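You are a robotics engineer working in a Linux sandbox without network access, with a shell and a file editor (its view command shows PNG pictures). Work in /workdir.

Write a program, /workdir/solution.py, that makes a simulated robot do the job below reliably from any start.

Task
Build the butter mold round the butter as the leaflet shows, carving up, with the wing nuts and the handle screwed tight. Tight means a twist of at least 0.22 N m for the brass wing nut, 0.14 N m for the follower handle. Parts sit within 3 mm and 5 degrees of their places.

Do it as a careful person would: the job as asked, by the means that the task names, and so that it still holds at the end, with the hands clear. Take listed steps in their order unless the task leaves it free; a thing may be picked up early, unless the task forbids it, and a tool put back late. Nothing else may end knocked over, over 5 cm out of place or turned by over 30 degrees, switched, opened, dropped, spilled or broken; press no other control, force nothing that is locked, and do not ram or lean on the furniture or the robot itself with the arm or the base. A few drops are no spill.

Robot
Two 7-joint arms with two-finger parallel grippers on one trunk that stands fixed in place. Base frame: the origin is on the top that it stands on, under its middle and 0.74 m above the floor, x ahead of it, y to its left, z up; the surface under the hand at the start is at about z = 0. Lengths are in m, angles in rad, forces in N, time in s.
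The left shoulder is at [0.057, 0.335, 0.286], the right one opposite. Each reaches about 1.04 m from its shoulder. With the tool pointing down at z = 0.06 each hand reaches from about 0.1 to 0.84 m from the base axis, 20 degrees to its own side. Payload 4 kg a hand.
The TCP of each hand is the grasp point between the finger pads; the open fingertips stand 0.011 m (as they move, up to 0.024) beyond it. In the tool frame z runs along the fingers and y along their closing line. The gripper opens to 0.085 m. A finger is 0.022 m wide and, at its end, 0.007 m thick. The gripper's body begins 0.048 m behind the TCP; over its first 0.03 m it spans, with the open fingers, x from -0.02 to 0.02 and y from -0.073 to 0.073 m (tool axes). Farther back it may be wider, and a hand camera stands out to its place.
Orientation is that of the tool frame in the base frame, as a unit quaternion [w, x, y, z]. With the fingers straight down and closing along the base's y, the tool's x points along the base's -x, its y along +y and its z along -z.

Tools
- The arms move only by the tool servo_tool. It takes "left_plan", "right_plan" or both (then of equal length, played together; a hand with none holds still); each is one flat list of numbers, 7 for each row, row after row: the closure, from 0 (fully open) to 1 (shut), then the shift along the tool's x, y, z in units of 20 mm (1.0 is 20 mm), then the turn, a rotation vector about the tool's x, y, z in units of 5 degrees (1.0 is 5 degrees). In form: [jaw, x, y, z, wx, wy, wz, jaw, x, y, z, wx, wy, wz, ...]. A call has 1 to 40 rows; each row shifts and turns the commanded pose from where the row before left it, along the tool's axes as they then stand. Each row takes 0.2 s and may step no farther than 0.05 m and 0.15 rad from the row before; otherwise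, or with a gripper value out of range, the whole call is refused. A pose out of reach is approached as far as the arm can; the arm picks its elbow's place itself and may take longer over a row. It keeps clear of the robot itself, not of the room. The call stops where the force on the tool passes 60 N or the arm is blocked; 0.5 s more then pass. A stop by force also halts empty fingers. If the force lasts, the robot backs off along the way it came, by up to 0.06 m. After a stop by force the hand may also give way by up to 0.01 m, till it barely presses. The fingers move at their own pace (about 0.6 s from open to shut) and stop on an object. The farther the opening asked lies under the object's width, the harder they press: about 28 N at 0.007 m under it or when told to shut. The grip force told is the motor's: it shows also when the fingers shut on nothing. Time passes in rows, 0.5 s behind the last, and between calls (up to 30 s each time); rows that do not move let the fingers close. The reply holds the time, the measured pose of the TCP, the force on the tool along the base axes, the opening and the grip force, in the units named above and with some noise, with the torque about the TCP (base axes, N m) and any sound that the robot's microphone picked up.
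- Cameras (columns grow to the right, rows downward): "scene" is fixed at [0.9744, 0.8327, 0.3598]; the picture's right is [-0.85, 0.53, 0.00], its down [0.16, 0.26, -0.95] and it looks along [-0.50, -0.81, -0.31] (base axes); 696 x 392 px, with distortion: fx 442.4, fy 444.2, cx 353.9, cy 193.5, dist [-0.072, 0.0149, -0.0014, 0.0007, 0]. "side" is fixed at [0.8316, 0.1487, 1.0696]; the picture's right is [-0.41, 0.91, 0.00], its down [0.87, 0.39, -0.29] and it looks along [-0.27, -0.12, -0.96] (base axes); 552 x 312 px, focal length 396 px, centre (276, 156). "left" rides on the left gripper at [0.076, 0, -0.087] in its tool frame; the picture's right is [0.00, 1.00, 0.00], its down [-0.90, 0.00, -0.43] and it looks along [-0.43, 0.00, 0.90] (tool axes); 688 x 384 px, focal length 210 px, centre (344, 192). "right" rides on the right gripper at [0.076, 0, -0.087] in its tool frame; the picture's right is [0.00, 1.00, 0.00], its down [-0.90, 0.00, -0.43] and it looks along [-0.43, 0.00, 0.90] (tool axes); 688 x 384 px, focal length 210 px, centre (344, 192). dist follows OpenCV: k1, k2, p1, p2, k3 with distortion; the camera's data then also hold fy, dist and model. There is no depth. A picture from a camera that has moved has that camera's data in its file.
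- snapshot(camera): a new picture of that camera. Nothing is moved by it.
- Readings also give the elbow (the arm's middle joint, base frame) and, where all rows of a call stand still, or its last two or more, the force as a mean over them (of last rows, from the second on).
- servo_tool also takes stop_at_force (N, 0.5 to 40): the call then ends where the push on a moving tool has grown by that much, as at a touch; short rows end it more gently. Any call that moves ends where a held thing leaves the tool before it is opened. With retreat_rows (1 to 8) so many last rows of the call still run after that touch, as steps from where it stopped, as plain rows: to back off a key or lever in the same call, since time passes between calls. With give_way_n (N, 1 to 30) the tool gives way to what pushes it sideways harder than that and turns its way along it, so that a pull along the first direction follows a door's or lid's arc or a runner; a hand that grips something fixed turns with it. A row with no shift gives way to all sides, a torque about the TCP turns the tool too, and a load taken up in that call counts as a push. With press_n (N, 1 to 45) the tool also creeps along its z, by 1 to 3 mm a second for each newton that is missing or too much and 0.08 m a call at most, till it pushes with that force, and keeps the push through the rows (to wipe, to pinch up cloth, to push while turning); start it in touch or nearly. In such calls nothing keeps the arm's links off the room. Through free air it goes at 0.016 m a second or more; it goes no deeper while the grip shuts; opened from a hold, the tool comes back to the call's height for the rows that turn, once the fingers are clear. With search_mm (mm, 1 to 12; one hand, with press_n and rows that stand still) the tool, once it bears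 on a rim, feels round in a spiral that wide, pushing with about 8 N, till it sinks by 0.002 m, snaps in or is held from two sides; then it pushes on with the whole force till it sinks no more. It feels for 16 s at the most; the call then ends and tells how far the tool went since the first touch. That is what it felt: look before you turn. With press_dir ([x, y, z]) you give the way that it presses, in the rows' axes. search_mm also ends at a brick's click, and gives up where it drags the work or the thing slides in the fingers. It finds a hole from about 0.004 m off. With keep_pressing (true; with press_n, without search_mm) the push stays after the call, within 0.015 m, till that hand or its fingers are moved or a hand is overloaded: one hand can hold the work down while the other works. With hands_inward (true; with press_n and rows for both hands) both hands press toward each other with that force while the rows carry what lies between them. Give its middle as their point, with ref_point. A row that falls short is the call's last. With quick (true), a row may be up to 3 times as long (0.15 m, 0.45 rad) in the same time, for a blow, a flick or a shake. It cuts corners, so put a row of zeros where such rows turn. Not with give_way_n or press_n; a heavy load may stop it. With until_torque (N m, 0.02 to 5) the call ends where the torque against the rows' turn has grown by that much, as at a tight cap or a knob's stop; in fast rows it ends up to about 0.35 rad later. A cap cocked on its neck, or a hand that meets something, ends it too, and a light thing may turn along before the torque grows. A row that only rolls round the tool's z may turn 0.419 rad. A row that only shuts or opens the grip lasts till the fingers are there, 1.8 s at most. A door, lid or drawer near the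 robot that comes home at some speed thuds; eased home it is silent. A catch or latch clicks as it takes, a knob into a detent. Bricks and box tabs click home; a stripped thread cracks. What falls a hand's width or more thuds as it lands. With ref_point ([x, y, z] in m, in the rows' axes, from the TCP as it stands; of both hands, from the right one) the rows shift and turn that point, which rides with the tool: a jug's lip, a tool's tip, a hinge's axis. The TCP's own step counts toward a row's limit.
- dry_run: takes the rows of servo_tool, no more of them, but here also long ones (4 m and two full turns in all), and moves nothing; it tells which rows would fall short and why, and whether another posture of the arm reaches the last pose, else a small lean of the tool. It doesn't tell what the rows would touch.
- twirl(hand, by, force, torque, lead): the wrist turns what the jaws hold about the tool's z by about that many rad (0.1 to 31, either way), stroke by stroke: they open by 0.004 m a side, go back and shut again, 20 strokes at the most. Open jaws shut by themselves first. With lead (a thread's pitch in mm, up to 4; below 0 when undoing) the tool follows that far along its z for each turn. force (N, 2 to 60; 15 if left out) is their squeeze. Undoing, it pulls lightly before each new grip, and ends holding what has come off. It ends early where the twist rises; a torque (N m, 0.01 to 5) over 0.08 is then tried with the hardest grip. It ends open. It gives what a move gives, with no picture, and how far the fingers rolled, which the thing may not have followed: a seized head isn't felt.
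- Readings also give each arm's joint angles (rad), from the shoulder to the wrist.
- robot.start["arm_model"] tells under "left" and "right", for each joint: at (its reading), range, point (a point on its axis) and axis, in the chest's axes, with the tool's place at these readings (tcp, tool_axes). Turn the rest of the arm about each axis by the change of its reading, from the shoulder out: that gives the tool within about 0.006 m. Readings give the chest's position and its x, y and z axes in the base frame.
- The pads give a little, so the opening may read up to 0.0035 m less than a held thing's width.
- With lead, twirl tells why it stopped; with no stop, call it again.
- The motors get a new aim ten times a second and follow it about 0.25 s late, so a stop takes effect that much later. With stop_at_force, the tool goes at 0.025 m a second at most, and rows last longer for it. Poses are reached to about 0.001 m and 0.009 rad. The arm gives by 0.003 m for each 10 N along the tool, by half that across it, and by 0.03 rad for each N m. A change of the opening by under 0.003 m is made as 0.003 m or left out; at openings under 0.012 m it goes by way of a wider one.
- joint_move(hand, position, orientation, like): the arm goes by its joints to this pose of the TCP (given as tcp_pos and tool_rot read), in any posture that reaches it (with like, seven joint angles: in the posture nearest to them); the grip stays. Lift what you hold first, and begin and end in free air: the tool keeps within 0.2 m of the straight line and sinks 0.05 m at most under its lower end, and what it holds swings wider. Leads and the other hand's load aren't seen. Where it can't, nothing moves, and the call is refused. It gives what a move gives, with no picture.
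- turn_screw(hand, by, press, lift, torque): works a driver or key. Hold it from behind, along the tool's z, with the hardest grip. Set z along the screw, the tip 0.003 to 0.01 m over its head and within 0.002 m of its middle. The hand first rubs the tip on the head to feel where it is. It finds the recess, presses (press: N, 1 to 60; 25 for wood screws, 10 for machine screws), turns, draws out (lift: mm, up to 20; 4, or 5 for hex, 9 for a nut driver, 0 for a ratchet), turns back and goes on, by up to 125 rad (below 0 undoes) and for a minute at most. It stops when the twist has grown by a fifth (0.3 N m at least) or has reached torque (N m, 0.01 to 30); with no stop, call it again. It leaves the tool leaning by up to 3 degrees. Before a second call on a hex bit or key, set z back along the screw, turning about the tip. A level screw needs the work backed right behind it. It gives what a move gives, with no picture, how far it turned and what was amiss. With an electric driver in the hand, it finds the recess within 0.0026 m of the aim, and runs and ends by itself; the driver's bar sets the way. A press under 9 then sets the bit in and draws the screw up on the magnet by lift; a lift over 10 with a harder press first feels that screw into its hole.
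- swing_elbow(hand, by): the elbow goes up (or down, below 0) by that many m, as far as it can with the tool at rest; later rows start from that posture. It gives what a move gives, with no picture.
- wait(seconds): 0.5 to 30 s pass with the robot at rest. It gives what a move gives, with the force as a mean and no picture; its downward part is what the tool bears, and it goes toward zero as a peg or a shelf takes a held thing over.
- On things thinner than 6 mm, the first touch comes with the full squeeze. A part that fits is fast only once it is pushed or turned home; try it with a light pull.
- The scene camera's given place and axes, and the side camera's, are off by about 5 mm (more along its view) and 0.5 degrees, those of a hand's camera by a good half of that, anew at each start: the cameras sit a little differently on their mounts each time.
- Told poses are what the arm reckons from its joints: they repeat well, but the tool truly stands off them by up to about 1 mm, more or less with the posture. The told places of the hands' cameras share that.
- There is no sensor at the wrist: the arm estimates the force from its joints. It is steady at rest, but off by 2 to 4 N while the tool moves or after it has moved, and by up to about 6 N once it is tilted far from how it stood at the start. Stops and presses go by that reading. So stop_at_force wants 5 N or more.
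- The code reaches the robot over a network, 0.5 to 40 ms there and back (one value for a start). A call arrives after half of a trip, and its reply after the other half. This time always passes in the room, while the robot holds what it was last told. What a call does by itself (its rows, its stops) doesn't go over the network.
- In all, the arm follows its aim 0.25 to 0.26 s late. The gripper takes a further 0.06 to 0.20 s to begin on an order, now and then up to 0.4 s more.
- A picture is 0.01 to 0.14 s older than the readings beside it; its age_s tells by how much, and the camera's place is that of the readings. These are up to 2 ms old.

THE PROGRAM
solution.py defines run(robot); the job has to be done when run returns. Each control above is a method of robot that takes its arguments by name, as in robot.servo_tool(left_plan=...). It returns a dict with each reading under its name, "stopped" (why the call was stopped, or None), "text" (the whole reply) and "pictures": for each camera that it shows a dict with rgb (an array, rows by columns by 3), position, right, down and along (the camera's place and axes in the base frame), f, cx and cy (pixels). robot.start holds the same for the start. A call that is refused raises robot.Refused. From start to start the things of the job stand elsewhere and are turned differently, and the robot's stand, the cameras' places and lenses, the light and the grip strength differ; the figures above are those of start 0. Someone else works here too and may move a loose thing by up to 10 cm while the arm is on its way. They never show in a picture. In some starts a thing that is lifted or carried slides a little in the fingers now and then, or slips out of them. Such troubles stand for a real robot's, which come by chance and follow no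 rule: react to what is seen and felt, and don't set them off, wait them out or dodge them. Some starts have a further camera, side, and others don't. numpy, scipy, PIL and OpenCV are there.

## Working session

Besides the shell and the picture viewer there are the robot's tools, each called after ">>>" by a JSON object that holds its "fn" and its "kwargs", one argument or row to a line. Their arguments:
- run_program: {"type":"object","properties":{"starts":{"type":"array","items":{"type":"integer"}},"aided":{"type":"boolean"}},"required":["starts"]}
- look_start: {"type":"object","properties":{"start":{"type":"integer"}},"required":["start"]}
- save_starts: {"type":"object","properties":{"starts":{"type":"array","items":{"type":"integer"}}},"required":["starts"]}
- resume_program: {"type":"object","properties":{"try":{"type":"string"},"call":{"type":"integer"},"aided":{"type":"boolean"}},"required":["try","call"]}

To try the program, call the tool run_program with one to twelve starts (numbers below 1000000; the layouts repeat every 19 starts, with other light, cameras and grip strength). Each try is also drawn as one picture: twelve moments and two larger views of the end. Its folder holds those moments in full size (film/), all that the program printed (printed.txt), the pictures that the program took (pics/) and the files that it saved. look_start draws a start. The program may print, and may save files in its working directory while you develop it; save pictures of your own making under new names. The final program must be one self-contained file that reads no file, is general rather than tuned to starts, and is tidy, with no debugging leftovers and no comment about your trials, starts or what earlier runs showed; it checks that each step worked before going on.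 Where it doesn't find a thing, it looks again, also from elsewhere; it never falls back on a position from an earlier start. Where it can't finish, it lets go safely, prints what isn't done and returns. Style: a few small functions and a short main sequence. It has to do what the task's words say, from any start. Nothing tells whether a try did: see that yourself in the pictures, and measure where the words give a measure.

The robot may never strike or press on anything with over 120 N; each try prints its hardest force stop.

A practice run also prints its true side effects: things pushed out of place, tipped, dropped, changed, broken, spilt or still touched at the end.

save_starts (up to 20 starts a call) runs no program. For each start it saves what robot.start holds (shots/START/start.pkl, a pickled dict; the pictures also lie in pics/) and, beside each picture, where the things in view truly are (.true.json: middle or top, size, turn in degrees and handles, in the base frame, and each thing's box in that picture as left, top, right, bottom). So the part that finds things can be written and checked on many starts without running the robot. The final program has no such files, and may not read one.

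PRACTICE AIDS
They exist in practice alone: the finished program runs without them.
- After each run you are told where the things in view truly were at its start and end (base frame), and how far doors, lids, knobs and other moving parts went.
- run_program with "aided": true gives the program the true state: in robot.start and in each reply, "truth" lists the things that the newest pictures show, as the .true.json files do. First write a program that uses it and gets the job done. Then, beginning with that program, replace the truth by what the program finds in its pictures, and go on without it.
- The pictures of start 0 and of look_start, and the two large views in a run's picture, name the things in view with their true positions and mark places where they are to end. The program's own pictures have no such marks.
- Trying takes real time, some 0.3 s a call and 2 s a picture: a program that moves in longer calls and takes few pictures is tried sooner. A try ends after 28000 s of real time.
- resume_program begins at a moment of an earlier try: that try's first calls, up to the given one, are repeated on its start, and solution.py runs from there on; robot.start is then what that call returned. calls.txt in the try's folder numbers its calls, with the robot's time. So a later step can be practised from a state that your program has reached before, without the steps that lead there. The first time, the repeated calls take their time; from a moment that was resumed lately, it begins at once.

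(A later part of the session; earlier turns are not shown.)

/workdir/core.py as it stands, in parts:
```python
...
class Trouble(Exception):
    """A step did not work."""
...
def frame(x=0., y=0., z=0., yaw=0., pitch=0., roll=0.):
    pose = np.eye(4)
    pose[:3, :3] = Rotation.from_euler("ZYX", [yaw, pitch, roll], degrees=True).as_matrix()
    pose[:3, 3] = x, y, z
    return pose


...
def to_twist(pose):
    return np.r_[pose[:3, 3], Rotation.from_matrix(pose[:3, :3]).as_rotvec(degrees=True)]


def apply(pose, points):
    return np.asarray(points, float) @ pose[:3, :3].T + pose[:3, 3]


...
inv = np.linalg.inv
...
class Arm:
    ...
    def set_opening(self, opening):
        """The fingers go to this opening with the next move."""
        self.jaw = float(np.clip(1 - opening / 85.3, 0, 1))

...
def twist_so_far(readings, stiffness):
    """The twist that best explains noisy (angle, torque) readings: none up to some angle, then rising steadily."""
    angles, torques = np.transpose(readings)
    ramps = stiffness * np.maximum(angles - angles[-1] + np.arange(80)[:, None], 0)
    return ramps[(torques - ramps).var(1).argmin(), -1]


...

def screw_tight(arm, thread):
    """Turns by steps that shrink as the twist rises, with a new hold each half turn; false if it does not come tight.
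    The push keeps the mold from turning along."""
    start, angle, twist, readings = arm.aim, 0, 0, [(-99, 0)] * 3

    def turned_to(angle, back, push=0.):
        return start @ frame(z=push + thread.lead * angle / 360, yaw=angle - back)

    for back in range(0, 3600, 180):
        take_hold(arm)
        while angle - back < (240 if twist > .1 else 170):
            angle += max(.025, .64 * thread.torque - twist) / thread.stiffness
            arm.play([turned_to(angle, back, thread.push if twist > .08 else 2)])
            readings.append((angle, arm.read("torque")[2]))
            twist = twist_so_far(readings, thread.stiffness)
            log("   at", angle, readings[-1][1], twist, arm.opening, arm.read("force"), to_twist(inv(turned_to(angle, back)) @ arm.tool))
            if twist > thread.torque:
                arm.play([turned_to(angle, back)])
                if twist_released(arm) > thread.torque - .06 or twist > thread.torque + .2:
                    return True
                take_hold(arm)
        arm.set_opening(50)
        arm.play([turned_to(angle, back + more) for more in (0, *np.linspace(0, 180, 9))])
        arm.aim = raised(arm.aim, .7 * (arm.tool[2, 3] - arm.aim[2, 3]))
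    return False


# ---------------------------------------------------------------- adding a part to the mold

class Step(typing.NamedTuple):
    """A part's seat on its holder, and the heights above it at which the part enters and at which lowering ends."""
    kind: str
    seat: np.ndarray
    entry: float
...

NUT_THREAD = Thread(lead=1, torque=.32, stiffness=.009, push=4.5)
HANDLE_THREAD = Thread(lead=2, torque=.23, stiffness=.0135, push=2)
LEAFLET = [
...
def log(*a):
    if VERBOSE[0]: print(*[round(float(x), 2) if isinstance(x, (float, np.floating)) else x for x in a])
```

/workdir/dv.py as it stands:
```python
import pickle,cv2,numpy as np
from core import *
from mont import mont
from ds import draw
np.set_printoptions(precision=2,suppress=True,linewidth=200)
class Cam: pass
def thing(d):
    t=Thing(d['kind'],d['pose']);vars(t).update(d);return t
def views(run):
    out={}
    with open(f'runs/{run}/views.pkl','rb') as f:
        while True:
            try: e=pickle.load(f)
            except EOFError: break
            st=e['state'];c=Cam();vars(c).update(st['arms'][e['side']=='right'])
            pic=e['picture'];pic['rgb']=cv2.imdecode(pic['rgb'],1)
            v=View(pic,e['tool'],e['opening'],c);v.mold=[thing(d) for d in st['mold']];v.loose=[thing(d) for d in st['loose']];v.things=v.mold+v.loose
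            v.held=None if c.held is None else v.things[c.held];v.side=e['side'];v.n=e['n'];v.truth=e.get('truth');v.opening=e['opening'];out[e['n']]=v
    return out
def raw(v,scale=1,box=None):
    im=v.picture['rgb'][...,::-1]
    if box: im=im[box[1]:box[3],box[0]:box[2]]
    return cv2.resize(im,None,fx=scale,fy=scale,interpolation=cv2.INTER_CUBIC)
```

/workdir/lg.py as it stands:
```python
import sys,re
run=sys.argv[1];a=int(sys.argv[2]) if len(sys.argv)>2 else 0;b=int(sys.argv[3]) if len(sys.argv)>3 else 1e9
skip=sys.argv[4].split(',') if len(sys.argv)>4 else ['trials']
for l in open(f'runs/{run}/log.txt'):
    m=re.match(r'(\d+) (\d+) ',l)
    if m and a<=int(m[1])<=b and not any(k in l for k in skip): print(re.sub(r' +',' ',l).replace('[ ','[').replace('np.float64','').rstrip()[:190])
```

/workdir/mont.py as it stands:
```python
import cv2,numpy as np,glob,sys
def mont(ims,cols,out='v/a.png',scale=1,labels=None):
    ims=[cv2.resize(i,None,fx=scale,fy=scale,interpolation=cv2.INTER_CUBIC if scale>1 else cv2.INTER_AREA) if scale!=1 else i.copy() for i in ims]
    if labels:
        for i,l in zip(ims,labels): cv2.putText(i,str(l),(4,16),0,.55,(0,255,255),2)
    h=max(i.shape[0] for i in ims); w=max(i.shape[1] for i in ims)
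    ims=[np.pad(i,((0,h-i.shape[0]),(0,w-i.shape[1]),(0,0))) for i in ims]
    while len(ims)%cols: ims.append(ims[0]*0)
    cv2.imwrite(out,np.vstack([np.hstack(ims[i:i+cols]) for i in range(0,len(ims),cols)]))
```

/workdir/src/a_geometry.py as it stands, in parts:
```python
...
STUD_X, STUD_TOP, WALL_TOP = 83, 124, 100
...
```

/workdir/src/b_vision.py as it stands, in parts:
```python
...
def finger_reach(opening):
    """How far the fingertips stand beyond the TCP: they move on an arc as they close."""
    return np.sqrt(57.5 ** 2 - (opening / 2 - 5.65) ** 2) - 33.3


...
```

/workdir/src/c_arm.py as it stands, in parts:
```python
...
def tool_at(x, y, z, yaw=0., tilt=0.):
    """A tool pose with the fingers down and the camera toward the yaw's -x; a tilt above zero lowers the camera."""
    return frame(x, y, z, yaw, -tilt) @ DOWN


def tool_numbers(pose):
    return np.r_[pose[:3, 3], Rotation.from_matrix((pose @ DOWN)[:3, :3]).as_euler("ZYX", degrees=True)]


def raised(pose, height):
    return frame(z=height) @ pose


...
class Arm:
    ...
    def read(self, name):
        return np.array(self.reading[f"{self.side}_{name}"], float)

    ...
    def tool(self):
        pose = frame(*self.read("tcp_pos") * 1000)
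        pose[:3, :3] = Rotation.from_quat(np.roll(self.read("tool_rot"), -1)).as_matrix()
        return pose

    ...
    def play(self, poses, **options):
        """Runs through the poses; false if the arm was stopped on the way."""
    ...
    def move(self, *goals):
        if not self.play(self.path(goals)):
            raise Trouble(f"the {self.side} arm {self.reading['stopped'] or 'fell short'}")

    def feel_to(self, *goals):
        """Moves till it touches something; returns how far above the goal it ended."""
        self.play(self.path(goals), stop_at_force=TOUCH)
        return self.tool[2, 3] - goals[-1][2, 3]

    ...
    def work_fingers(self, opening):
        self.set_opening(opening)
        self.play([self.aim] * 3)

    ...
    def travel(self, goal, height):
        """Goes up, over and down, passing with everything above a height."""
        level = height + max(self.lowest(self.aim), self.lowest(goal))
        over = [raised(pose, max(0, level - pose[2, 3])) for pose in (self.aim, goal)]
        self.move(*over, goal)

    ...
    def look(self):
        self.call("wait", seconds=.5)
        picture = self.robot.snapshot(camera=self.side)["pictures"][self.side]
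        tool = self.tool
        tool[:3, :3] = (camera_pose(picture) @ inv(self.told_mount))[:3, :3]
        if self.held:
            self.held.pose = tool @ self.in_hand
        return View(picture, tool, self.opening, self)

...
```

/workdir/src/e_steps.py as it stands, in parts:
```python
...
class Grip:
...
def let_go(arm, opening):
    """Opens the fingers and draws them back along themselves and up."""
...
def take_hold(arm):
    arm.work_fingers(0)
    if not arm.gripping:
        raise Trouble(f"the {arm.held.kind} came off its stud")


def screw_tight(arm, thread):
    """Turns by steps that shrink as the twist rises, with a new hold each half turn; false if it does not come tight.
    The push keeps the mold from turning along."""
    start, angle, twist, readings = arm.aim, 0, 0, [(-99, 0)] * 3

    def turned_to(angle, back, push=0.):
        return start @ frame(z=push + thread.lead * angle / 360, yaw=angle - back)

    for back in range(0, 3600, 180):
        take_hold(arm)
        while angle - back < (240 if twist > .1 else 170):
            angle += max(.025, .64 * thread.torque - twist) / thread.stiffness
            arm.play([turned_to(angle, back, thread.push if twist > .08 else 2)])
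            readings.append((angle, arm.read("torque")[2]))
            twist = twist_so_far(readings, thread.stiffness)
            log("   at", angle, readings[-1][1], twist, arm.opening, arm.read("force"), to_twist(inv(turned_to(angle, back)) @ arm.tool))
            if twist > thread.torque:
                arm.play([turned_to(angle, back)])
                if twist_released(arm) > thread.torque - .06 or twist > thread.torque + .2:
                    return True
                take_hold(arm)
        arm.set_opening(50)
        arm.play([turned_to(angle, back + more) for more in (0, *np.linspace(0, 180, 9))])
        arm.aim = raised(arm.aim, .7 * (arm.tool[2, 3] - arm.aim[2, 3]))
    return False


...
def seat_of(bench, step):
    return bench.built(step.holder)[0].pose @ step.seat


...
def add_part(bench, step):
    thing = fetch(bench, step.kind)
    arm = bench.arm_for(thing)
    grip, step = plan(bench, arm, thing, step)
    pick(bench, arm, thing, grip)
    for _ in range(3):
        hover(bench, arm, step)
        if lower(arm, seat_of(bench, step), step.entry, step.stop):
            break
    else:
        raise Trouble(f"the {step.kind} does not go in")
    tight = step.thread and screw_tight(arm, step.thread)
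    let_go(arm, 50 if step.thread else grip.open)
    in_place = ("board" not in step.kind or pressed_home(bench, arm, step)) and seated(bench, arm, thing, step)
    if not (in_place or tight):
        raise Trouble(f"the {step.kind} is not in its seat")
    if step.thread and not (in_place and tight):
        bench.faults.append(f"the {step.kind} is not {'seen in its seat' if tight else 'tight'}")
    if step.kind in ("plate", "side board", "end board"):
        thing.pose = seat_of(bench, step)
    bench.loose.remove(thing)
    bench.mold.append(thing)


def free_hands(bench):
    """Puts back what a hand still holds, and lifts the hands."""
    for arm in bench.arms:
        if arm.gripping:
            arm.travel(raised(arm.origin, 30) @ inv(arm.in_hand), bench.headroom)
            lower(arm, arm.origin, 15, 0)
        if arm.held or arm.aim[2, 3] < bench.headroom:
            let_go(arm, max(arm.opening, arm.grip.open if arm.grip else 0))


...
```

```bash
cd /workdir && python lg.py 019_start18 169 400 found,trials,best | cut -c1-150 | head -70; python - <<'E'
from dv import *
V=views('019_start18')
for n,v in V.items():
    if 185<n<245:
        T={}
        for t in v.truth: T.setdefault(t['name'],[]).append(t)
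        if 'mold base' not in T: continue
        b=T['mold base'][0];Bp=frame(*np.array(b['centre'][:2])*1000,0,b['yaw'])
        print(n,'base',b['centre'],b['yaw'],'est',to_twist(v.mold[0].pose)[[0,1,5]],[(k,apply(inv(Bp),np.array(t['centre'])*1000).round(1).tolist(),t['yaw'],t['tilt']) for k in ('end board','side board') for t in T.get(k,[]) if abs(t['centre'][1]-.045)<.1])
E
```

```text
169 0 STEP 5
178 328 pick end board [472.23 -232.33 3.8 -0.05 -0.12 94.07] [0.36 0.65 -0.05 0.01 -0.02 1.06] 0.68
180 331 pick gap -0.14 [0.24 -0.47 0.14 -0.05 0.12 0.17]
181 333 width 64.8 30.2
185 338 held [0.59 0.06 0.47 -0.01 -0.16 0. ] 0.87 64.8
185 338 mold [-0.71 -0.25 -0.11 -0. -0. -0.05] 0.64
188 342 held [-0.07 0.02 0.18 -0. 0.08 0.01] 0.87 64.8
188 342 mold [-0.1 -0.05 0.36 -0.01 0. -0.1 ] 0.65
192 350 lowered 10.66 15 [-0.6 -1.3 0. ]
203 361 pressed 0.05
208 366 mold [-0.16 -0.37 0.08 -0. 0. 0.03] 0.74
208 366 sits end board [0.16 0.09 0. -0. 0. -0.22] 0.96
208 366 STEP 6
217 382 pick end board [479.39 -352.02 2.61 -0.67 -0.62 93.95] [0.79 -0.54 -1.22 -0.84 0.06 0.84] 0.75
219 385 pick gap 0.55 [-2.86 0.69 -0.59 0.16 -0.24 0.05]
220 386 width 64.8 29.9
224 392 held [-0.09 0.06 -0.65 -0. -0.36 -0. ] 0.71 64.8
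224 392 mold [0.61 0.23 -0.6 0. -0. -0.06] 0.8
227 397 held [0.09 0.03 -0.05 -0. -0.35 0. ] 0.8 64.8
227 397 mold [0.33 0.01 0.1 -0. 0. 0.03] 0.78
231 405 lowered 12.49 15 [-0.5 1. 1.8]
242 416 pressed 0.35
247 420 mold [-0.16 0.17 -0.01 0. -0. 0.05] 0.78
247 420 sits end board [-0.36 -0.43 -0. 0.01 -0. 0.16] 0.72
247 420 STEP 7
257 442 pick yoke [539.75 438.81 3.62 -1.76 2.45 90.29] [-0.28 -0.16 0.02 -0.27 1.25 -0.01] 0.87
259 445 pick gap -0.37 [0.3 0.67 0.39 0.28 0.08 -0.33]
260 447 width 18.0 25.6
264 452 held [-0.13 -0.04 1.07 -0. 0.09 0.03] 0.78 18.0
264 452 mold [0.45 0.33 0.36 0.01 -0. 0.13] 0.78
268 460 lowered 0.09 0 [-0.4 0.5 0.8]
272 463 mold [-0.08 0.02 -0.03 0. 0. -0.07] 0.76
272 463 sits yoke [-0.06 -0. -0.01 -0. -0. -0.29] 0.79
272 463 STEP 8
281 480 pick yoke [594.45 448.5 3.08 -0.38 0.99 76.83] [-0.02 -0.17 0.03 -0.6 -0.72 -0.09] 0.91
283 483 pick gap 0.13 [0.83 -2.89 -0.13 0.1 0.07 -0.35]
284 485 width 18.0 30.3
288 493 held [-0.57 0.01 0.43 0. -0.16 0.01] 0.85 18.0
288 493 mold [-0.6 -0.18 0.07 -0. -0. -0.2 ] 0.72
292 500 lowered 0.27 0 [-2.5 3.5 6.2]
296 505 mold [0.12 0.02 -0.18 -0. -0. 0.12] 0.69
296 505 sits yoke [-0.09 0.13 -0.01 -0. 0. -0.16] 0.91
296 505 STEP 9
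305 524 pick wing nut [579.73 195.19 3.82 0.01 0. 90.04] [0.45 -0.11 -0.01 0. -0. 0.89] 0.8
307 528 pick gap 0.59 [-1.32 1.44 -0.59 -0.23 0.09 -0.12]
308 529 width 4.0 34.1
312 537 held [-0.29 -0. -0.18 0. -0.01 -0. ] 0.11 4.0
312 537 mold [0.34 0.59 -0.34 -0.01 0. -0.06] 0.73
315 542 lowered 5.86 5.2 [-0.7 1. 1.6]
316 543 SETBACK a move was refused: row 1 steps farther than a row can; nothing moved
321 553 lowered 0.19 0 [-1.6 1.7 3.9]
332 571 pick wing nut [579.55 195.19 3.84 -0.16 0.18 89.93] [0.23 -0.15 -0.02 -0. -0. 0.27] 0.71
334 575 pick gap 0.47 [-0.28 0.76 -0.48 0.25 0.19 -0.07]
335 576 width 4.0 34.4
339 584 held [-0.19 -0. -0.13 0. -0.01 -0. ] 0.02 4.0
339 584 mold [5.37 -1.43 -0.59 -0.14 -0.12 -0.37] 0.66
343 590 lowered 6.22 5.2 [0.2 1.3 1.4]
344 592 SETBACK a move was refused: row 1 steps farther than a row can; nothing moved
349 601 lowered 0.22 0 [-0.5 0.4 2.4]
360 620 pick wing nut [579.29 195.49 3.81 0.01 0. 89.85] [0.67 -0.27 -0.02 0. -0. 0.36] 0.81
362 623 pick gap 0.7 [-1.32 0.3 -0.7 -0.07 -0.4 0.25]
363 625 width 4.0 34.5
367 632 held [-0.11 -0. -0.05 -0. -0.01 -0. ] 0.08 4.0
367 632 mold [4.53 -2.35 0.32 0. 0.03 -0.78] 0.63
371 639 lowered 6.04 5.2 [-1.4 0.6 1.8]
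372 640 SETBACK a move was refused: row 1 steps farther than a row can; nothing moved
373 645 Traceback (most recent call last):
188 base [0.426, 0.045, 0.062] 170.0 est [427.33  45.31 170.01] [('end board', [65.1, -0.7, 147.0], 79.0, 0), ('side board', [0.0, 34.5, 58.0], -10.0, 0), ('side board', [-0.8, -35.7, 58.0], 170.0, 0)]
194 base [0.426, 0.045, 0.062] 170.0 est [427.44  45.34 169.91] [('end board', [64.9, 0.3, 77.0], 79.0, 0), ('side board', [-1.0, 34.4, 58.0], -10.0, 0), ('side board', [-0.8, -35.7, 58.0], 170.0, 1)]
197 base [0.426, 0.045, 0.062] 170.0 est [427.44  45.34 169.91] [('end board', [66.3, -1.5, 65.0], 80.0, 0), ('side board', [-1.0, 34.4, 58.0], -10.0, 0), ('side board', [-0.8, -35.7, 58.0], 170.0, 0)]
201 base [0.426, 0.045, 0.062] 170.0 est [427.44  45.34 169.91] [('end board', [66.3, -1.5, 65.0], 80.0, 0), ('side board', [-1.0, 34.4, 58.0], -10.0, 0), ('side board', [-0.8, -35.7, 58.0], 170.0, 0)]
208 base [0.426, 0.045, 0.062] 170.0 est [427.44  45.34 169.91] [('end board', [66.3, -1.5, 65.0], 80.0, 0), ('side board', [-1.0, 34.4, 58.0], -10.0, 0), ('side board', [-0.8, -35.7, 58.0], 170.0, 0)]
211 base [0.426, 0.045, 0.062] 170.0 est [427.66  45.68 169.94] [('end board', [66.3, -1.5, 65.0], 80.0, 0), ('side board', [-1.0, 34.4, 58.0], -10.0, 0), ('side board', [-0.8, -35.7, 58.0], 170.0, 0)]
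214 base [0.426, 0.045, 0.062] 170.0 est [427.66  45.68 169.94] [('end board', [66.3, -1.5, 65.0], 80.0, 0), ('side board', [-1.0, 34.4, 58.0], -10.0, 0), ('side board', [-0.8, -35.7, 58.0], 170.0, 0)]
217 base [0.426, 0.045, 0.062] 170.0 est [427.66  45.68 169.94] [('end board', [66.3, -1.5, 65.0], 80.0, 0), ('side board', [-1.0, 34.4, 58.0], -10.0, 0), ('side board', [-0.8, -35.7, 58.0], 170.0, 0)]
224 base [0.426, 0.045, 0.062] 170.0 est [427.66  45.68 169.94] [('end board', [-69.1, 0.0, 175.0], 79.0, 1), ('end board', [66.3, -1.5, 65.0], 80.0, 0), ('side board', [-1.0, 34.4, 58.0], -10.0, 0), ('side board', [-0.8, -35.7, 58.0], 170.0, 0)]
227 base [0.426, 0.045, 0.062] 170.0 est [427.02  45.56 169.88] [('end board', [-68.1, 0.2, 147.0], 79.0, 1), ('end board', [66.3, -1.5, 65.0], 80.0, 0), ('side board', [-1.0, 34.4, 58.0], -10.0, 0), ('side board', [-0.8, -35.7, 58.0], 170.0, 0)]
233 base [0.426, 0.045, 0.062] 170.0 est [426.69  45.61 169.91] [('end board', [-68.1, 0.2, 78.0], 80.0, 0), ('end board', [66.3, -1.5, 65.0], 80.0, 0), ('side board', [-1.0, 34.4, 58.0], -10.0, 0), ('side board', [-0.8, -35.7, 58.0], 170.0, 0)]
236 base [0.426, 0.045, 0.062] 170.0 est [426.69  45.61 169.91] [('end board', [-68.1, 0.2, 65.0], 80.0, 0), ('end board', [66.3, -1.5, 65.0], 80.0, 0), ('side board', [-1.0, 34.4, 58.0], -10.0, 0), ('side board', [-0.8, -35.7, 58.0], 170.0, 0)]
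240 base [0.426, 0.045, 0.062] 170.0 est [426.69  45.61 169.91] [('end board', [-68.1, 0.2, 65.0], 80.0, 0), ('end board', [66.3, -1.5, 65.0], 80.0, 0), ('side board', [-1.0, 34.4, 58.0], -10.0, 0), ('side board', [-0.8, -35.7, 58.0], 170.0, 0)]
```

```bash
cd /workdir && cat > ed.py <<'E'
E_='src/e_steps.py';D='src/d_bench.py';B='src/b_vision.py';C='src/c_arm.py';A='src/a_geometry.py'
def sub(f,a,b):
    s=open(f).read(); assert s.count(a)==1,(f,a,s.count(a)); open(f,'w').write(s.replace(a,b))
def between(f,a,b,new):
    s=open(f).read(); i=s.index(a); j=s.index(b,i); open(f,'w').write(s[:i]+new+s[j:])
E
python - <<'E'
from ed import *
sub(C,'''        if self.held:
            self.held.pose = tool @ self.in_hand
        return View''','''        self.aim = tool
        if self.held:
            self.held.pose = tool @ self.in_hand
        return View''')
sub(E_,'''            angle += max(.025, .64 * thread.torque - twist) / thread.stiffness
            arm.play([turned_to(angle, back, thread.push if twist > .08 else 2)])
''','''            step = max(.025, .64 * thread.torque - twist) / thread.stiffness
            arm.play([turned_to(angle + more, back, thread.push if twist > .08 else 2) for more in (0, step)])
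            angle += step
''')
sub(E_,'''    tight = step.thread and screw_tight(arm, step.thread)
''','''    arm.origin = None
    tight = step.thread and screw_tight(arm, step.thread)
    if "board" in step.kind:
        arm.work_fingers(grip.width + 1.5)
''')
sub(E_,'''        if arm.gripping:
            arm.travel(raised(arm.origin''','''        if arm.gripping and arm.origin is not None:
            arm.travel(raised(arm.origin''')
sub(E_,'"""Puts back what a hand still holds, and lifts the hands."""','"""Puts back what a hand still holds, unless that is in its seat, and lifts the hands."""')
E
cat > x_end.py <<'E'
_ph = pressed_home
def pressed_home(bench, arm, step):
    arm.look()
    r = _ph(bench, arm, step)
    if step.kind == "end board":
        for d in (3, -3):
            arm.look()
            opening = 30
            x, y, _, yaw = tool_numbers(seat_of(bench, step) @ arm.grip.pose)[:4]
            top = tool_at(x, y, WALL_TOP + finger_reach(opening), yaw)
            arm.work_fingers(opening)
            arm.feel_to(raised(top, 15), raised(top, -4))
            arm.move(arm.aim @ frame(z=1.5)); log("drag0", arm.read("force"), arm.tool[:3, 3])
            arm.move(arm.aim @ frame(y=d)); log("drag", d, arm.read("force"), arm.tool[:3, 3])
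            arm.move(raised(arm.aim, 10)); let_go(arm, 50)
    return r
_tr = twist_released
def twist_released(arm):
    r = _tr(arm)
    for i in range(2):
        take_hold(arm); log("   regrip", arm.read("torque"), arm.opening); _tr(arm)
    return r
E
python mk.py 017_start18 5 LAST=10 x_end.py
```

```text
1409 lines
resume at call 169
```

>>> {"fn": "resume_program", "kwargs": {
  "try": "017_start18",
  "call": 169,
  "aided": true
}}

```text
start 18: the program ran to its end; ended at 781 s after 341 calls; force stops 0; side effects: none; picture: runs/020_start18/film.png
truly, at the start (base frame, m): mold base middle [0.426, 0.045, 0.062], turned 170.0 degrees; carved plate middle [0.385, 0.225, 0.018], turned 90.0 degrees; butter block middle [0.575, -0.359, 0.03], turned -76.0 degrees; side board middle [0.361, -0.299, 0.046], turned 93.0 degrees; end board middle [0.479, -0.352, 0.039], turned 93.0 degrees; yoke middle [0.54, 0.439, 0.018], turned 0.0 degrees; side board middle [0.416, -0.296, 0.046], turned 93.0 degrees; end board middle [0.473, -0.233, 0.039], turned 93.0 degrees; yoke middle [0.595, 0.449, 0.018], turned 167.0 degrees; follower board middle [0.48, 0.225, 0.025], turned 90.0 degrees; brass wing nut middle [0.58, 0.195, 0.014], turned 90.0 degrees; brass wing nut middle [0.375, 0.399, 0.012], turned -23.0 degrees; follower handle middle [0.438, 0.393, 0.019], turned -6.0 degrees; enamel tray middle [0.485, 0.28, 0.008], turned 90.0 degrees; enamel tray middle [0.471, -0.293, 0.01], turned 93.0 degrees; butter mold leaflet middle [0.185, -0.024, 0.133], turned 91.0 degrees
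truly, at the end (base frame, m): mold base middle [0.427, 0.045, 0.062], turned 170.0 degrees; carved plate middle [0.427, 0.045, 0.036], turned 169.0 degrees; butter block middle [0.429, 0.047, 0.068], turned -10.0 degrees; side board middle [0.421, 0.011, 0.058], turned -10.0 degrees; end board middle [0.493, 0.035, 0.065], turned 79.0 degrees; yoke middle [0.345, 0.06, 0.1], turned -10.0 degrees; side board middle [0.433, 0.079, 0.058], turned 170.0 degrees; end board middle [0.362, 0.055, 0.065], turned 79.0 degrees; yoke middle [0.509, 0.03, 0.1], turned -10.0 degrees; follower board middle [0.48, 0.225, 0.025], turned 90.0 degrees; brass wing nut middle [0.345, 0.06, 0.126], turned -150.0 degrees; brass wing nut middle [0.377, 0.398, 0.011], turned -22.0 degrees; follower handle middle [0.439, 0.398, 0.019], turned 62.0 degrees; butter mold leaflet middle [0.185, -0.024, 0.133], turned 91.0 degrees; enamel tray middle [0.471, -0.293, 0.01], turned 93.0 degrees; enamel tray middle [0.485, 0.28, 0.008], turned 90.0 degrees
[]
```

```bash
cd /workdir && cat > tv.py <<'E'
"""tv.py RUN from to kinds: truth of parts in the mold frame at each view (only when changed)"""
from dv import *
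import sys
V=views(sys.argv[1]);a,b=int(sys.argv[2]),int(sys.argv[3]);kinds=sys.argv[4].split(',');last=None
for n,v in V.items():
    if a<=n<=b and v.truth:
        base=[t for t in v.truth if t['name']=='mold base']
        if not base: continue
        b_=base[0];Bp=frame(*np.array(b_['centre'][:2])*1000,0,b_['yaw'])
        s=sorted((t['name'],[round(c*1000) for c in t['centre']],apply(inv(Bp),np.array(t['centre'])*1000).round(1).tolist(),t['yaw'],t['tilt']) for t in v.truth if any(k in t['name'] for k in kinds) and np.linalg.norm(np.array(t['centre'][:2])-b_['centre'][:2])<.11)
        if s!=last: print(n,[round(c*1000) for c in b_['centre'][:2]],b_['yaw'],*s)
        last=s
E
python tv.py 020_start18 169 300 end; python lg.py 020_start18 169 600 found,trials,best,"  at",mold,held | cut -c1-120; python lg.py 020_start18 169 600 trials | grep " at " | awk 'NR%12==1' | cut -c1-130;  python lg.py 020_start18 169 600 trials | grep " at " | tail -14 | cut -c1-130
```

```text
172 [426, 45] 170.0
185 [426, 45] 170.0 ('end board', [362, 56, 175], [64.9, 0.3, 175.0], 80.0, 0)
188 [426, 45] 170.0 ('end board', [363, 56, 148], [64.0, 0.1, 148.0], 79.0, 0)
197 [426, 45] 170.0 ('end board', [362, 56, 65], [64.9, 0.3, 65.0], 80.0, 0)
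213 [426, 45] 170.0 ('end board', [361, 54, 65], [65.6, 2.4, 65.0], 80.0, 0)
222 [426, 45] 170.0 ('end board', [361, 55, 65], [65.7, 1.4, 65.0], 80.0, 0)
238 [426, 45] 170.0 ('end board', [361, 55, 65], [65.7, 1.4, 65.0], 80.0, 0) ('end board', [493, 32, 175], [-68.2, 1.2, 175.0], 79.0, 0)
241 [426, 45] 170.0 ('end board', [361, 55, 65], [65.7, 1.4, 65.0], 80.0, 0) ('end board', [493, 34, 148], [-67.9, -0.8, 148.0], 79.0, 0)
250 [426, 45] 170.0 ('end board', [361, 55, 65], [65.7, 1.4, 65.0], 80.0, 0) ('end board', [492, 34, 65], [-66.9, -0.6, 65.0], 80.0, 0)
275 [426, 45] 170.0 ('end board', [361, 55, 65], [65.7, 1.4, 65.0], 80.0, 0) ('end board', [493, 36, 65], [-67.5, -2.8, 65.0], 80.0, 0)
169 0 STEP 5
178 328 pick end board [472.35 -232.63 3.81 0. -0.05 93.81] [0.12 0.38 -0.03 -0.01 -0.02 0.79] 0.7
180 331 pick gap -0.45 [0.53 -0.54 0.46 0.18 0.32 0.26]
181 333 width 64.5 29.3
192 350 lowered 12.14 15 [-0.7 -1.4 0.5]
199 359 pressed 0.25
207 369 drag0 [-0.2 0.7 1.9] [362.2 57.3 123.6]
208 370 drag 3 [2.4 -0.3 3.5] [361.1 55.1 123.7]
216 380 drag0 [-0.2 -0.4 3.3] [362.3 57.8 123.6]
217 381 drag -3 [-0.8 -0.2 2. ] [362.9 59.8 123.5]
222 385 sits end board [-1.57 0.14 0.16 0.07 -0.02 -0.07] 0.96
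222 385 STEP 6
231 401 pick end board [479.05 -351.93 3.82 -0.06 -0.11 94.33] [0.68 0.11 -0.01 -0.03 -0.02 1.16] 0.79
233 404 pick gap -0.07 [-0.29 1.11 0.07 0.31 0.25 0.09]
234 405 width 64.8 29.3
245 424 lowered 13.02 15 [-0.5 -0.8 1.7]
252 433 pressed 0.35
260 443 drag0 [-0.5 -1.8 2.8] [493.1 34. 123.7]
261 444 drag 3 [-0.4 2.1 2.8] [492.2 32.7 123.8]
269 454 drag0 [-0.9 -1. 2.9] [492.9 33.5 123.7]
270 454 drag -3 [-1.4 -2.7 4.8] [493.2 35.7 123.9]
275 458 sits end board [1.69 0.42 -0.05 0.18 0.03 0.03] 0.84
275 458 STEP 7
285 480 pick yoke [539.76 438.74 2.89 -2.05 2.63 90.31] [0.18 -0.21 0.03 -0.16 1.15 -0.06] 0.96
287 484 pick gap -0.33 [-0.23 0.33 0.32 -0.12 0.26 0.01]
288 485 width 18.0 25.5
296 499 lowered 0.17 0 [-0.8 0.5 2. ]
300 502 sits yoke [-0.16 -0.33 -0. 0. -0. -0.11] 0.87
300 502 STEP 8
309 518 pick yoke [594.2 448.27 2.8 -0.18 1.03 76.8 ] [-0.24 -0.1 0.04 0.02 -0.79 -0.01] 0.89
311 522 pick gap -0.39 [0.17 -0.53 0.4 -0.07 -0.01 0.03]
312 523 width 18.0 25.8
320 539 lowered -0.09 0 [-2.4 1.1 4.1]
324 543 sits yoke [-0.01 0.31 -0. -0. 0. 0.12] 0.88
324 543 STEP 9
333 562 pick wing nut [579.9 195.23 3.81 0.01 0. 89.84] [0.56 -0.32 -0.02 0. -0. 0.56] 0.81
335 566 pick gap 0.0 [-0.37 0.4 -0. -0.23 -0.07 0.25]
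336 567 width 4.0 34.4
344 581 lowered 5.45 5.2 [-2. 1.1 2.8]
494 760 released 0.15 -0.09 0.24
495 761 regrip [-0.29 -0.06 0.08] 4.0
496 763 released 0.08 -0.04 0.12
497 765 regrip [-0.11 -0.41 0.09] 4.0
498 766 released 0.09 -0.03 0.12
502 771 released 0.07 -0.26 0.33
503 773 regrip [-0.04 -0.23 -0.12] 4.0
504 774 released -0.12 -0.26 0.14
505 776 regrip [-0.02 -0.26 -0.21] 4.0
506 777 released -0.21 -0.14 -0.07
510 780 sits wing nut [0.35 -0.03 0. 0. 0. -0.04] 0.7
510 780 STEP 10
346 584 at 22.76 0.01 0.01 4.0 [-2. 0.9 6.5] [-0.15 -0.28 0.04 0.13 -0.07 0.3 ]
360 600 at 267.84 -0.17 0.0 4.0 [-3.3 2.5 6. ] [-0.67 -0.6 0.46 0.24 -0.13 0.21]
374 617 at 517.91 -0.07 0.0 4.0 [0.5 2.7 3.1] [-0.51 -0.48 0.66 -0.02 -0.18 0.2 ]
388 633 at 702.0 -0.06 0.0 4.0 [-2.2 4. 10.5] [-0.5 -0.05 0.55 0.22 -0.27 0.17]
404 655 at 946.07 0.02 0.06 4.0 [-1.9 1.8 6.7] [0.13 -0.37 0.47 0.38 0.2 0.39]
418 671 at 1109.2 0.04 0.18 4.0 [-3.1 3.4 13.5] [-0.02 -0.14 -0.18 0.15 0.18 0.31]
432 687 at 1320.29 0.04 0.14 4.0 [-2.7 2.4 11.2] [-0.21 -0.02 0.43 0.28 0.15 0.47]
446 704 at 1558.36 -0.01 0.03 4.0 [-1. 3.3 4.8] [0.01 -0.49 0.27 -0.01 -0.06 0.44]
460 721 at 1793.42 -0.12 0.0 4.0 [-1.5 4.8 4.3] [-0.36 -0.51 0.52 -0.12 -0.23 0.73]
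476 742 at 1994.49 -0.09 0.0 4.0 [-1.2 -0.9 4.8] [0.3 0.39 0.46 0.3 0.4 0.56]
488 754 at 2182.64 0.11 0.27 4.5 [-2.1 3. 9. ] [-0.28 -0.42 0.44 -0.04 -0.14 0.26]
480 746 at 2082.51 -0.08 0.0 4.0 [-2. 0.3 5.5] [0.44 -0.06 0.42 0.18 0.11 0.7 ]
481 747 at 2105.27 -0.12 0.0 4.0 [-1.2 1.9 5.1] [0.43 -0.31 0.45 -0.01 -0.05 0.81]
482 748 at 2128.02 -0.02 0.02 4.0 [-0.8 2.7 3.5] [0.36 -0.34 0.39 0.16 -0.18 0.85]
483 749 at 2148.78 -0.06 0.0 4.0 [-1.2 2.5 4.2] [0.2 -0.54 0.43 -0.11 -0.24 0.46]
484 750 at 2171.53 0.22 0.22 4.5 [-1. 3.6 4. ] [-0.14 -0.38 0.37 -0.09 -0.3 0.34]
485 751 at 2174.31 0.23 0.25 4.5 [-2. 4.7 11.2] [-0.15 -0.37 0.36 0.16 -0.3 0.12]
486 752 at 2177.09 0.16 0.26 4.5 [-2.1 3.4 9.7] [-0.17 -0.37 0.35 0.01 -0.25 0.22]
487 753 at 2179.87 0.17 0.27 4.5 [-1.4 3.3 9.6] [-0.19 -0.36 0.45 0.05 -0.35 -0.04]
488 754 at 2182.64 0.11 0.27 4.5 [-2.1 3. 9. ] [-0.28 -0.42 0.44 -0.04 -0.14 0.26]
489 755 at 2185.42 0.14 0.27 4.5 [-2.4 3.5 9.1] [-0.3 -0.4 0.43 0.1 -0.21 -0.04]
490 756 at 2188.2 0.2 0.29 4.5 [-1.6 3.9 9.1] [-0.26 -0.47 0.42 -0.11 -0.29 0.12]
491 757 at 2190.98 0.21 0.31 4.5 [-1.3 3.6 9.5] [-0.28 -0.45 0.41 -0.01 -0.25 0.24]
492 758 at 2193.76 0.22 0.32 4.5 [-2. 4. 10.4] [-0.35 -0.35 0.51 -0.01 -0.25 -0.01]
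500 769 at 2196.53 0.14 0.33 4.0 [-2.7 4.3 10.6] [-0.49 0.87 0.9 -0.13 -0.28 0.05]
```

```bash
cd /workdir && sed -n '/^47[0-9] /p;/^48[0-3] /p' runs/020_start18/calls.log | cut -c1-150 | tail -8; cat > solution.py <<'E'
import numpy as np
from scipy.spatial.transform import Rotation
def run(robot):
    def yaw(r):
        R=Rotation.from_quat(np.roll(r["left_tool_rot"],-1)).as_matrix();return np.degrees(np.arctan2(R[1,0],R[0,0]))
    def show(tag,r): print(tag,"t %.1f"%r["t"],"yaw %.1f"%yaw(r),"Tz",r["left_torque"][2],"Fz",r["left_force"][2],"w",round(r["left_grip_width"]*1000,2),r["stopped"] or "",[l for l in r["text"].split("\n") if "ound" in l or "crack" in l])
    def snap():
        r=robot.snapshot(camera="left");print("    truth",[(t["name"],t["yaw"],t["centre"],{k:v for k,v in t.items() if k not in("name","yaw","centre","size","box","foot_top_z","tilt")}) for t in r["truth"] if ("nut" in t["name"] and t["centre"][2]>.1) or "base" in t["name"]])
    def go(deg,dz=0):
        r=robot.servo_tool(left_plan=[1,0,0,dz/20,0,0,deg/5]);show("go %g"%deg,r)
    snap();go(0,3)
    for step in (10,10,10,10,10,10,10,10,10):
        go(step)
        for w in (.5,3): show("   wait",robot.wait(seconds=w))
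        snap()
    show("open",robot.servo_tool(left_plan=[.4,0,0,0,0,0,0]*3));snap()
E
```

```text
476 servo_tool {'left_plan': 2} p [345.   59.1 150.3] F [-1.2, -0.9, 4.8] T [0.17, -0.36, -0.09] w 4.0 34.4 q7 -0.864 
477 servo_tool {'left_plan': 2} p [345.   59.1 150.2] F [-0.9, 0.4, 6.5] T [-0.1, -0.35, -0.01] w 4.0 34.2 q7 -0.668 
478 servo_tool {'left_plan': 2} p [345.   59.1 150.2] F [-0.8, 1.2, 6.0] T [0.07, -0.24, -0.12] w 4.0 34.3 q7 -0.496 
479 servo_tool {'left_plan': 2} p [344.9  58.9 150.2] F [-0.7, 1.5, 6.0] T [0.1, -0.09, -0.13] w 4.0 34.6 q7 -0.278 
480 servo_tool {'left_plan': 2} p [344.9  58.9 150.1] F [-2.0, 0.3, 5.5] T [0.07, -0.28, -0.08] w 4.0 34.9 q7 -0.049 
481 servo_tool {'left_plan': 2} p [345.   58.9 150. ] F [-1.2, 1.9, 5.1] T [-0.07, -0.18, -0.12] w 4.0 34.6 q7 0.199 
482 servo_tool {'left_plan': 2} p [344.9  58.8 150. ] F [-0.8, 2.7, 3.5] T [-0.29, -0.1, -0.02] w 4.0 34.1 q7 0.414 
483 servo_tool {'left_plan': 2} p [345.   58.8 149.9] F [-1.2, 2.5, 4.2] T [-0.24, -0.18, -0.06] w 4.0 34.7 q7 0.588 
```

>>> {"fn": "resume_program", "kwargs": {
  "try": "020_start18",
  "call": 482,
  "aided": true
}}

```text
start 18: the program ran to its end; ended at 799 s after 40 calls; force stops 0; side effects: none; picture: runs/021_start18/film.png
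truly, at the start (base frame, m): mold base middle [0.426, 0.045, 0.062], turned 170.0 degrees; carved plate middle [0.385, 0.225, 0.018], turned 90.0 degrees; butter block middle [0.575, -0.359, 0.03], turned -76.0 degrees; side board middle [0.361, -0.299, 0.046], turned 93.0 degrees; end board middle [0.479, -0.352, 0.039], turned 93.0 degrees; yoke middle [0.54, 0.439, 0.018], turned 0.0 degrees; side board middle [0.416, -0.296, 0.046], turned 93.0 degrees; end board middle [0.473, -0.233, 0.039], turned 93.0 degrees; yoke middle [0.595, 0.449, 0.018], turned 167.0 degrees; follower board middle [0.48, 0.225, 0.025], turned 90.0 degrees; brass wing nut middle [0.58, 0.195, 0.014], turned 90.0 degrees; brass wing nut middle [0.375, 0.399, 0.012], turned -23.0 degrees; follower handle middle [0.438, 0.393, 0.019], turned -6.0 degrees; enamel tray middle [0.485, 0.28, 0.008], turned 90.0 degrees; enamel tray middle [0.471, -0.293, 0.01], turned 93.0 degrees; butter mold leaflet middle [0.185, -0.024, 0.133], turned 91.0 degrees
truly, at the end (base frame, m): mold base middle [0.427, 0.044, 0.062], turned 170.0 degrees; carved plate middle [0.428, 0.044, 0.036], turned 170.0 degrees; butter block middle [0.43, 0.046, 0.068], turned -10.0 degrees; side board middle [0.421, 0.01, 0.058], turned -10.0 degrees; end board middle [0.493, 0.034, 0.065], turned 80.0 degrees; yoke middle [0.345, 0.058, 0.1], turned -9.0 degrees; side board middle [0.433, 0.079, 0.058], turned 170.0 degrees; end board middle [0.362, 0.054, 0.065], turned 80.0 degrees; yoke middle [0.509, 0.03, 0.1], turned -10.0 degrees; follower board middle [0.48, 0.225, 0.025], turned 90.0 degrees; brass wing nut middle [0.345, 0.059, 0.126], turned -171.0 degrees; brass wing nut middle [0.377, 0.398, 0.011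], turned -22.0 degrees; follower handle middle [0.439, 0.398, 0.019], turned 62.0 degrees; butter mold leaflet middle [0.185, -0.024, 0.133], turned 91.0 degrees; enamel tray middle [0.471, -0.293, 0.01], turned 93.0 degrees; enamel tray middle [0.485, 0.28, 0.008], turned 90.0 degrees
0  []
   wait t 754.7 yaw -92.3 Tz -0.14 Fz 11.2 w 4.0  []
    truth [('mold base', 170.0, [0.427, 0.045, 0.062], {}), ('brass wing nut', -92.0, [0.345, 0.059, 0.126], {})]
go 10 t 755.5 yaw -102.3 Tz 0.03 Fz 11.4 w 4.0  []
   wait t 756.5 yaw -102.3 Tz 0.02 Fz 11.0 w 4.0  []
   wait t 760.0 yaw -102.3 Tz -0.01 Fz 11.3 w 4.0  []
    truth [('mold base', 170.0, [0.427, 0.044, 0.062], {}), ('brass wing nut', -102.0, [0.345, 0.059, 0.126], {})]
go 10 t 760.8 yaw -112.2 Tz 0.12 Fz 11.3 w 4.0  []
   wait t 761.8 yaw -112.3 Tz 0.04 Fz 11.2 w 4.0  []
   wait t 765.3 yaw -112.4 Tz 0.04 Fz 10.9 w 4.0  []
    truth [('mold base', 170.0, [0.427, 0.044, 0.062], {}), ('brass wing nut', -112.0, [0.345, 0.059, 0.126], {})]
go 10 t 766.0 yaw -121.8 Tz 0.11 Fz 11.4 w 4.0  []
   wait t 767.0 yaw -122.0 Tz 0.07 Fz 11.3 w 4.0  []
   wait t 770.5 yaw -122.1 Tz 0.01 Fz 10.9 w 4.0  []
    truth [('mold base', 170.0, [0.427, 0.044, 0.062], {}), ('brass wing nut', -122.0, [0.345, 0.059, 0.126], {})]
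go 10 t 771.3 yaw -131.6 Tz 0.15 Fz 8.1 w 4.0  []
   wait t 772.3 yaw -131.8 Tz 0.09 Fz 8.9 w 4.0  []
   wait t 775.8 yaw -131.8 Tz 0.04 Fz 9.0 w 4.0  []
    truth [('mold base', 170.0, [0.427, 0.044, 0.062], {}), ('brass wing nut', -131.0, [0.345, 0.059, 0.126], {})]
go 10 t 776.5 yaw -141.9 Tz 0.3 Fz 7.5 w 4.5  []
   wait t 777.5 yaw -142.1 Tz 0.17 Fz 7.7 w 4.0  []
   wait t 781.0 yaw -142.2 Tz 0.14 Fz 7.6 w 4.0  []
    truth [('mold base', 170.0, [0.427, 0.044, 0.062], {}), ('brass wing nut', -142.0, [0.345, 0.059, 0.126], {})]
go 10 t 781.8 yaw -151.5 Tz 0.32 Fz 8.2 w 4.5  []
   wait t 782.8 yaw -151.8 Tz 0.26 Fz 7.9 w 4.5  []
   wait t 786.3 yaw -151.9 Tz 0.1 Fz 8.5 w 4.0  []
    truth [('mold base', 170.0, [0.427, 0.044, 0.062], {}), ('brass wing nut', -151.0, [0.345, 0.059, 0.126], {})]
go 10 t 787.0 yaw -161.5 Tz 0.39 Fz 7.8 w 4.5  []
   wait t 788.0 yaw -161.7 Tz 0.27 Fz 8.0 w 4.5  []
   wait t 791.5 yaw -162.1 Tz 0.19 Fz 6.9 w 4.0  []
    truth [('mold base', 170.0, [0.427, 0.044, 0.062], {}), ('brass wing nut', -161.0, [0.345, 0.059, 0.126], {})]
go 10 t 792.2 yaw -171.3 Tz 0.39 Fz 8.2 w 4.5  []
   wait t 793.2 yaw -171.6 Tz 0.24 Fz 8.2 w 4.5  []
   wait t 796.8 yaw -172.0 Tz 0.05 Fz 7.9 w 4.0  []
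    truth [('mold base', 170.0, [0.427, 0.044, 0.062], {}), ('brass wing nut', -171.0, [0.345, 0.059, 0.126], {})]
open t 798.9 yaw -172.1 Tz -0.12 Fz -0.1 w 51.2  []
    truth [('mold base', 170.0, [0.427, 0.044, 0.062], {}), ('brass wing nut', -171.0, [0.345, 0.059, 0.126], {})]
```

```bash
cd /workdir && cat > t_tight.py <<'E'
import numpy as np
rng=np.random.default_rng(0)
def est(samples,k):
    angles,readings=np.transpose(samples)
    ramps=k*np.maximum(angles-angles[-1]+np.arange(90)[:,None],0)
    return ramps[(readings-ramps).var(1).argmin(),-1]
def sim(target,k,snug,coarse,fine,need):
    kt=k*rng.uniform(.75,1.3);b=rng.normal(-.04,.04);a=0;S=[(-99,0)]*3;n=0;E=[0]*need;e=0;wob=rng.uniform(0,6.28)
    while min(E[-need:])<target:
        st=max(fine,coarse-1.0*E[-1])/k;a+=st
        rho=np.exp(-st/2.5);e=rho*e+np.sqrt(1-rho**2)*rng.normal(0,.08)
        S.append((a,b+.02*np.sin(np.radians(a%180*2)+wob)+e+kt*max(0,a-snug)));E.append(est(S,k));n+=1
    return kt*max(0,a-snug),n
for name,k,snug,opts in (('nut',.0062,2200,[(.3,.14,.04,2),(.28,.14,.04,3)]),('handle',.0135,1100,[(.2,.14,.04,2),(.22,.14,.04,2),(.19,.14,.035,3),(.25,.14,.04,1)])):
    for target,coarse,fine,need in opts:
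        R=np.array([sim(target,k,snug+rng.uniform(0,100),coarse,fine,need) for _ in range(1000)])
        print(name,target,coarse,fine,need,np.percentile(R[:,0],[0,.5,2,50,98,99.5,100]).round(2),R[:,1].mean().round(),(R[:,0]<.1).mean())
E
python t_tight.py; grep -h "" runs/01[3-6]_start1/printed.txt | head -5; ls runs/016_start1; tail -40 runs/016_start1/log.txt | cut -c1-140
```

```text
nut 0.3 0.14 0.04 2 [0.22 0.25 0.27 0.37 0.47 0.5  0.51] 136.0 0.0
nut 0.28 0.14 0.04 3 [0.23 0.27 0.29 0.39 0.5  0.53 0.55] 137.0 0.0
handle 0.2 0.14 0.04 2 [0.   0.   0.   0.22 0.37 0.41 0.46] 118.0 0.36
handle 0.22 0.14 0.04 2 [0.   0.   0.   0.28 0.4  0.42 0.46] 141.0 0.112
handle 0.19 0.14 0.035 3 [0.   0.   0.   0.28 0.42 0.45 0.5 ] 133.0 0.25
handle 0.25 0.14 0.04 1 [0.   0.   0.   0.28 0.39 0.43 0.46] 145.0 0.061
FAILED Trouble('the left arm was held up')
FAILED Trouble('the left arm was held up')
FAILED Trouble('the left arm was held up')
calls.log
calls.txt
film
film.png
log.txt
pics
printed.txt
solution.py
state10.pkl
state11.pkl
state9.pkl
texts.log
views.pkl
367    twist [0.55 0.45 0.47 0.44 0.37] 0.46 31.1
367 []
368 260.93
372    twist [0.48 0.47 0.4  0.4  0.23] 0.4 31.5
372 []
373 268.93
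377    twist [0.54 0.55 0.42 0.53 0.49] 0.51 31.1
377 []
378 276.93
382    twist [0.63 0.4  0.42 0.39 0.31] 0.43 31.5
382 []
383 284.93
387    twist [0.33 0.37 0.38 0.45 0.21] 0.35 31.1
387 []
388 292.93
392    twist [0.33 0.34 0.41 0.29 0.38] 0.35 31.5
392 []
393 300.93
397    twist [0.34 0.19 0.33 0.26 0.18] 0.26 31.1
397 []
398 -57.63
402    twist [0.41 0.19 0.22 0.25 0.34] 0.28 31.1
402 []
404 Traceback (most recent call last):
  File "solution.py", line 913, in run
    STEPS[i](bench)
    ~~~~~~~~^^^^^^^
  File "solution.py", line 1023, in <lambda>
    lambda b: screw_on(b, "handle", lambda: b.built("follower")[0].pose @ frame(z=16), 10, .24, 1),
              ~~~~~~~~^^^^^^^^^^^^^^^^^^^^^^^^^^^^^^^^^^^^^^^^^^^^^^^^^^^^^^^^^^^^^^^^^^^^^^^^^^^^
  File "solution.py", line 971, in screw_on
    let_go(bench, arm, grip, arm.tool @ arm.grip)
    ~~~~~~^^^^^^^^^^^^^^^^^^^^^^^^^^^^^^^^^^^^^^^
  File "solution.py", line 825, in let_go
    arm.move(raised(arm.aim, 60))
    ~~~~~~~~^^^^^^^^^^^^^^^^^^^^^
  File "solution.py", line 600, in move
    raise Trouble(f"the {self.side} arm was held up")
<run_path>.Trouble: the left arm was held up
```

```bash
cd /workdir && python - <<'E'
from ed import *
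between(E_,'def twist_released','# ---------------------------------------------------------------- adding','''def screw_tight(arm, thread):
    """Turns by steps that shrink as the twist rises, with a new hold each half turn; false if it does not come tight.

    The torque reads true only just after a turn and is off anew each time, so small steps take a run-up and
    several readings have to agree. The push keeps the mold from turning along.
    """
    start, angle, twists, readings = arm.aim, 0, [0], [(-99, 0)] * 3

    def turned_to(angle, back, push=0.):
        return start @ frame(z=push + thread.lead * angle / 360, yaw=angle - back)

    for back in range(0, 3600, 180):
        arm.work_fingers(0)
        if not arm.gripping:
            raise Trouble(f"the {arm.held.kind} came off its stud")
        while angle - back < (240 if twists[-1] > .12 else 170):
            step = np.clip(.7 * thread.torque - twists[-1], .008, .14) / thread.stiffness
            push = thread.push if twists[-1] > .1 else 2
            run_up = [angle] + [angle + step - 8] * (step < 8)
            angle += step
            arm.play([turned_to(a, back, push) for a in (*run_up, angle)])
            readings.append((angle, arm.read("torque")[2]))
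            twists.append(twist_so_far(readings, thread.stiffness))
            log("   at", angle, readings[-1][1], twists[-1], arm.opening, arm.read("force"), to_twist(inv(turned_to(angle, back)) @ arm.tool))
            if min(twists[-5:]) > thread.torque:
                return True
        arm.set_opening(50)
        arm.play([turned_to(angle, back + more) for more in (0, *np.linspace(0, 180, 9))])
        arm.aim = raised(arm.aim, .7 * (arm.tool[2, 3] - arm.aim[2, 3]))
    return False


''')
sub(E_,'np.arange(80)','np.arange(100)')
sub(E_,'torque=.32, stiffness=.009, push=4.5','torque=.32, stiffness=.0062, push=4')
sub(E_,'torque=.23, stiffness=.0135','torque=.22, stiffness=.013')
E
grep -n "twist\|^3[0-9][0-9] [-0-9]" runs/016_start1/log.txt | sed -n 1,40p | cut -c1-90 | tr '\n' '|' | cut -c1-2500
```

```text
19:282    twist [ 0.14  0.06 -0.04  0.11  0.05] 0.06 31.5|22:291    twist [ 0.16  0.08 -0.08 -0.02  0.07] 0.04 31.5|26:303    twist [ 0.01 -0.02  0.04  0.07 -0.04] 0.01 31.5|28:309    twist [-0.04  0.03  0.17  0.11  0.11] 0.08 31.5|31:318    twist [0.03 0.05 0.03 0.14 0.12] 0.07 31.5|34:327    twist [0.12 0.05 0.09 0.12 0.22] 0.12 31.5|35:332    twist [0.44 0.45 0.4  0.31 0.26] 0.37 31.1|36:333 204.93|37:337    twist [0.72 0.41 0.38 0.36 0.27] 0.43 31.5|39:338 212.93|40:342    twist [0.42 0.34 0.35 0.19 0.26] 0.31 31.1|42:343 220.93|43:347    twist [0.66 0.53 0.58 0.41 0.3 ] 0.5 31.5|45:348 228.93|46:352    twist [0.3  0.37 0.23 0.31 0.12] 0.27 31.1|48:353 236.93|49:357    twist [0.58 0.54 0.41 0.37 0.57] 0.49 31.1|51:358 244.93|52:362    twist [0.39 0.2  0.33 0.23 0.17] 0.26 31.5|54:363 252.93|55:367    twist [0.55 0.45 0.47 0.44 0.37] 0.46 31.1|57:368 260.93|58:372    twist [0.48 0.47 0.4  0.4  0.23] 0.4 31.5|60:373 268.93|61:377    twist [0.54 0.55 0.42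 0.53 0.49] 0.51 31.1|63:378 276.93|64:382    twist [0.63 0.4  0.42 0.39 0.31] 0.43 31.5|66:383 284.93|67:387    twist [0.33 0.37 0.38 0.45 0.21] 0.35 31.1|69:388 292.93|70:392    twist [0.33 0.34 0.41 0.29 0.38] 0.35 31.5|72:393 300.93|73:397    twist [0.34 0.19 0.33 0.26 0.18] 0.26 31.1|75:398 -57.63|76:402    twist [0.41 0.19 0.22 0.25 0.34] 0.28 31.1|
```

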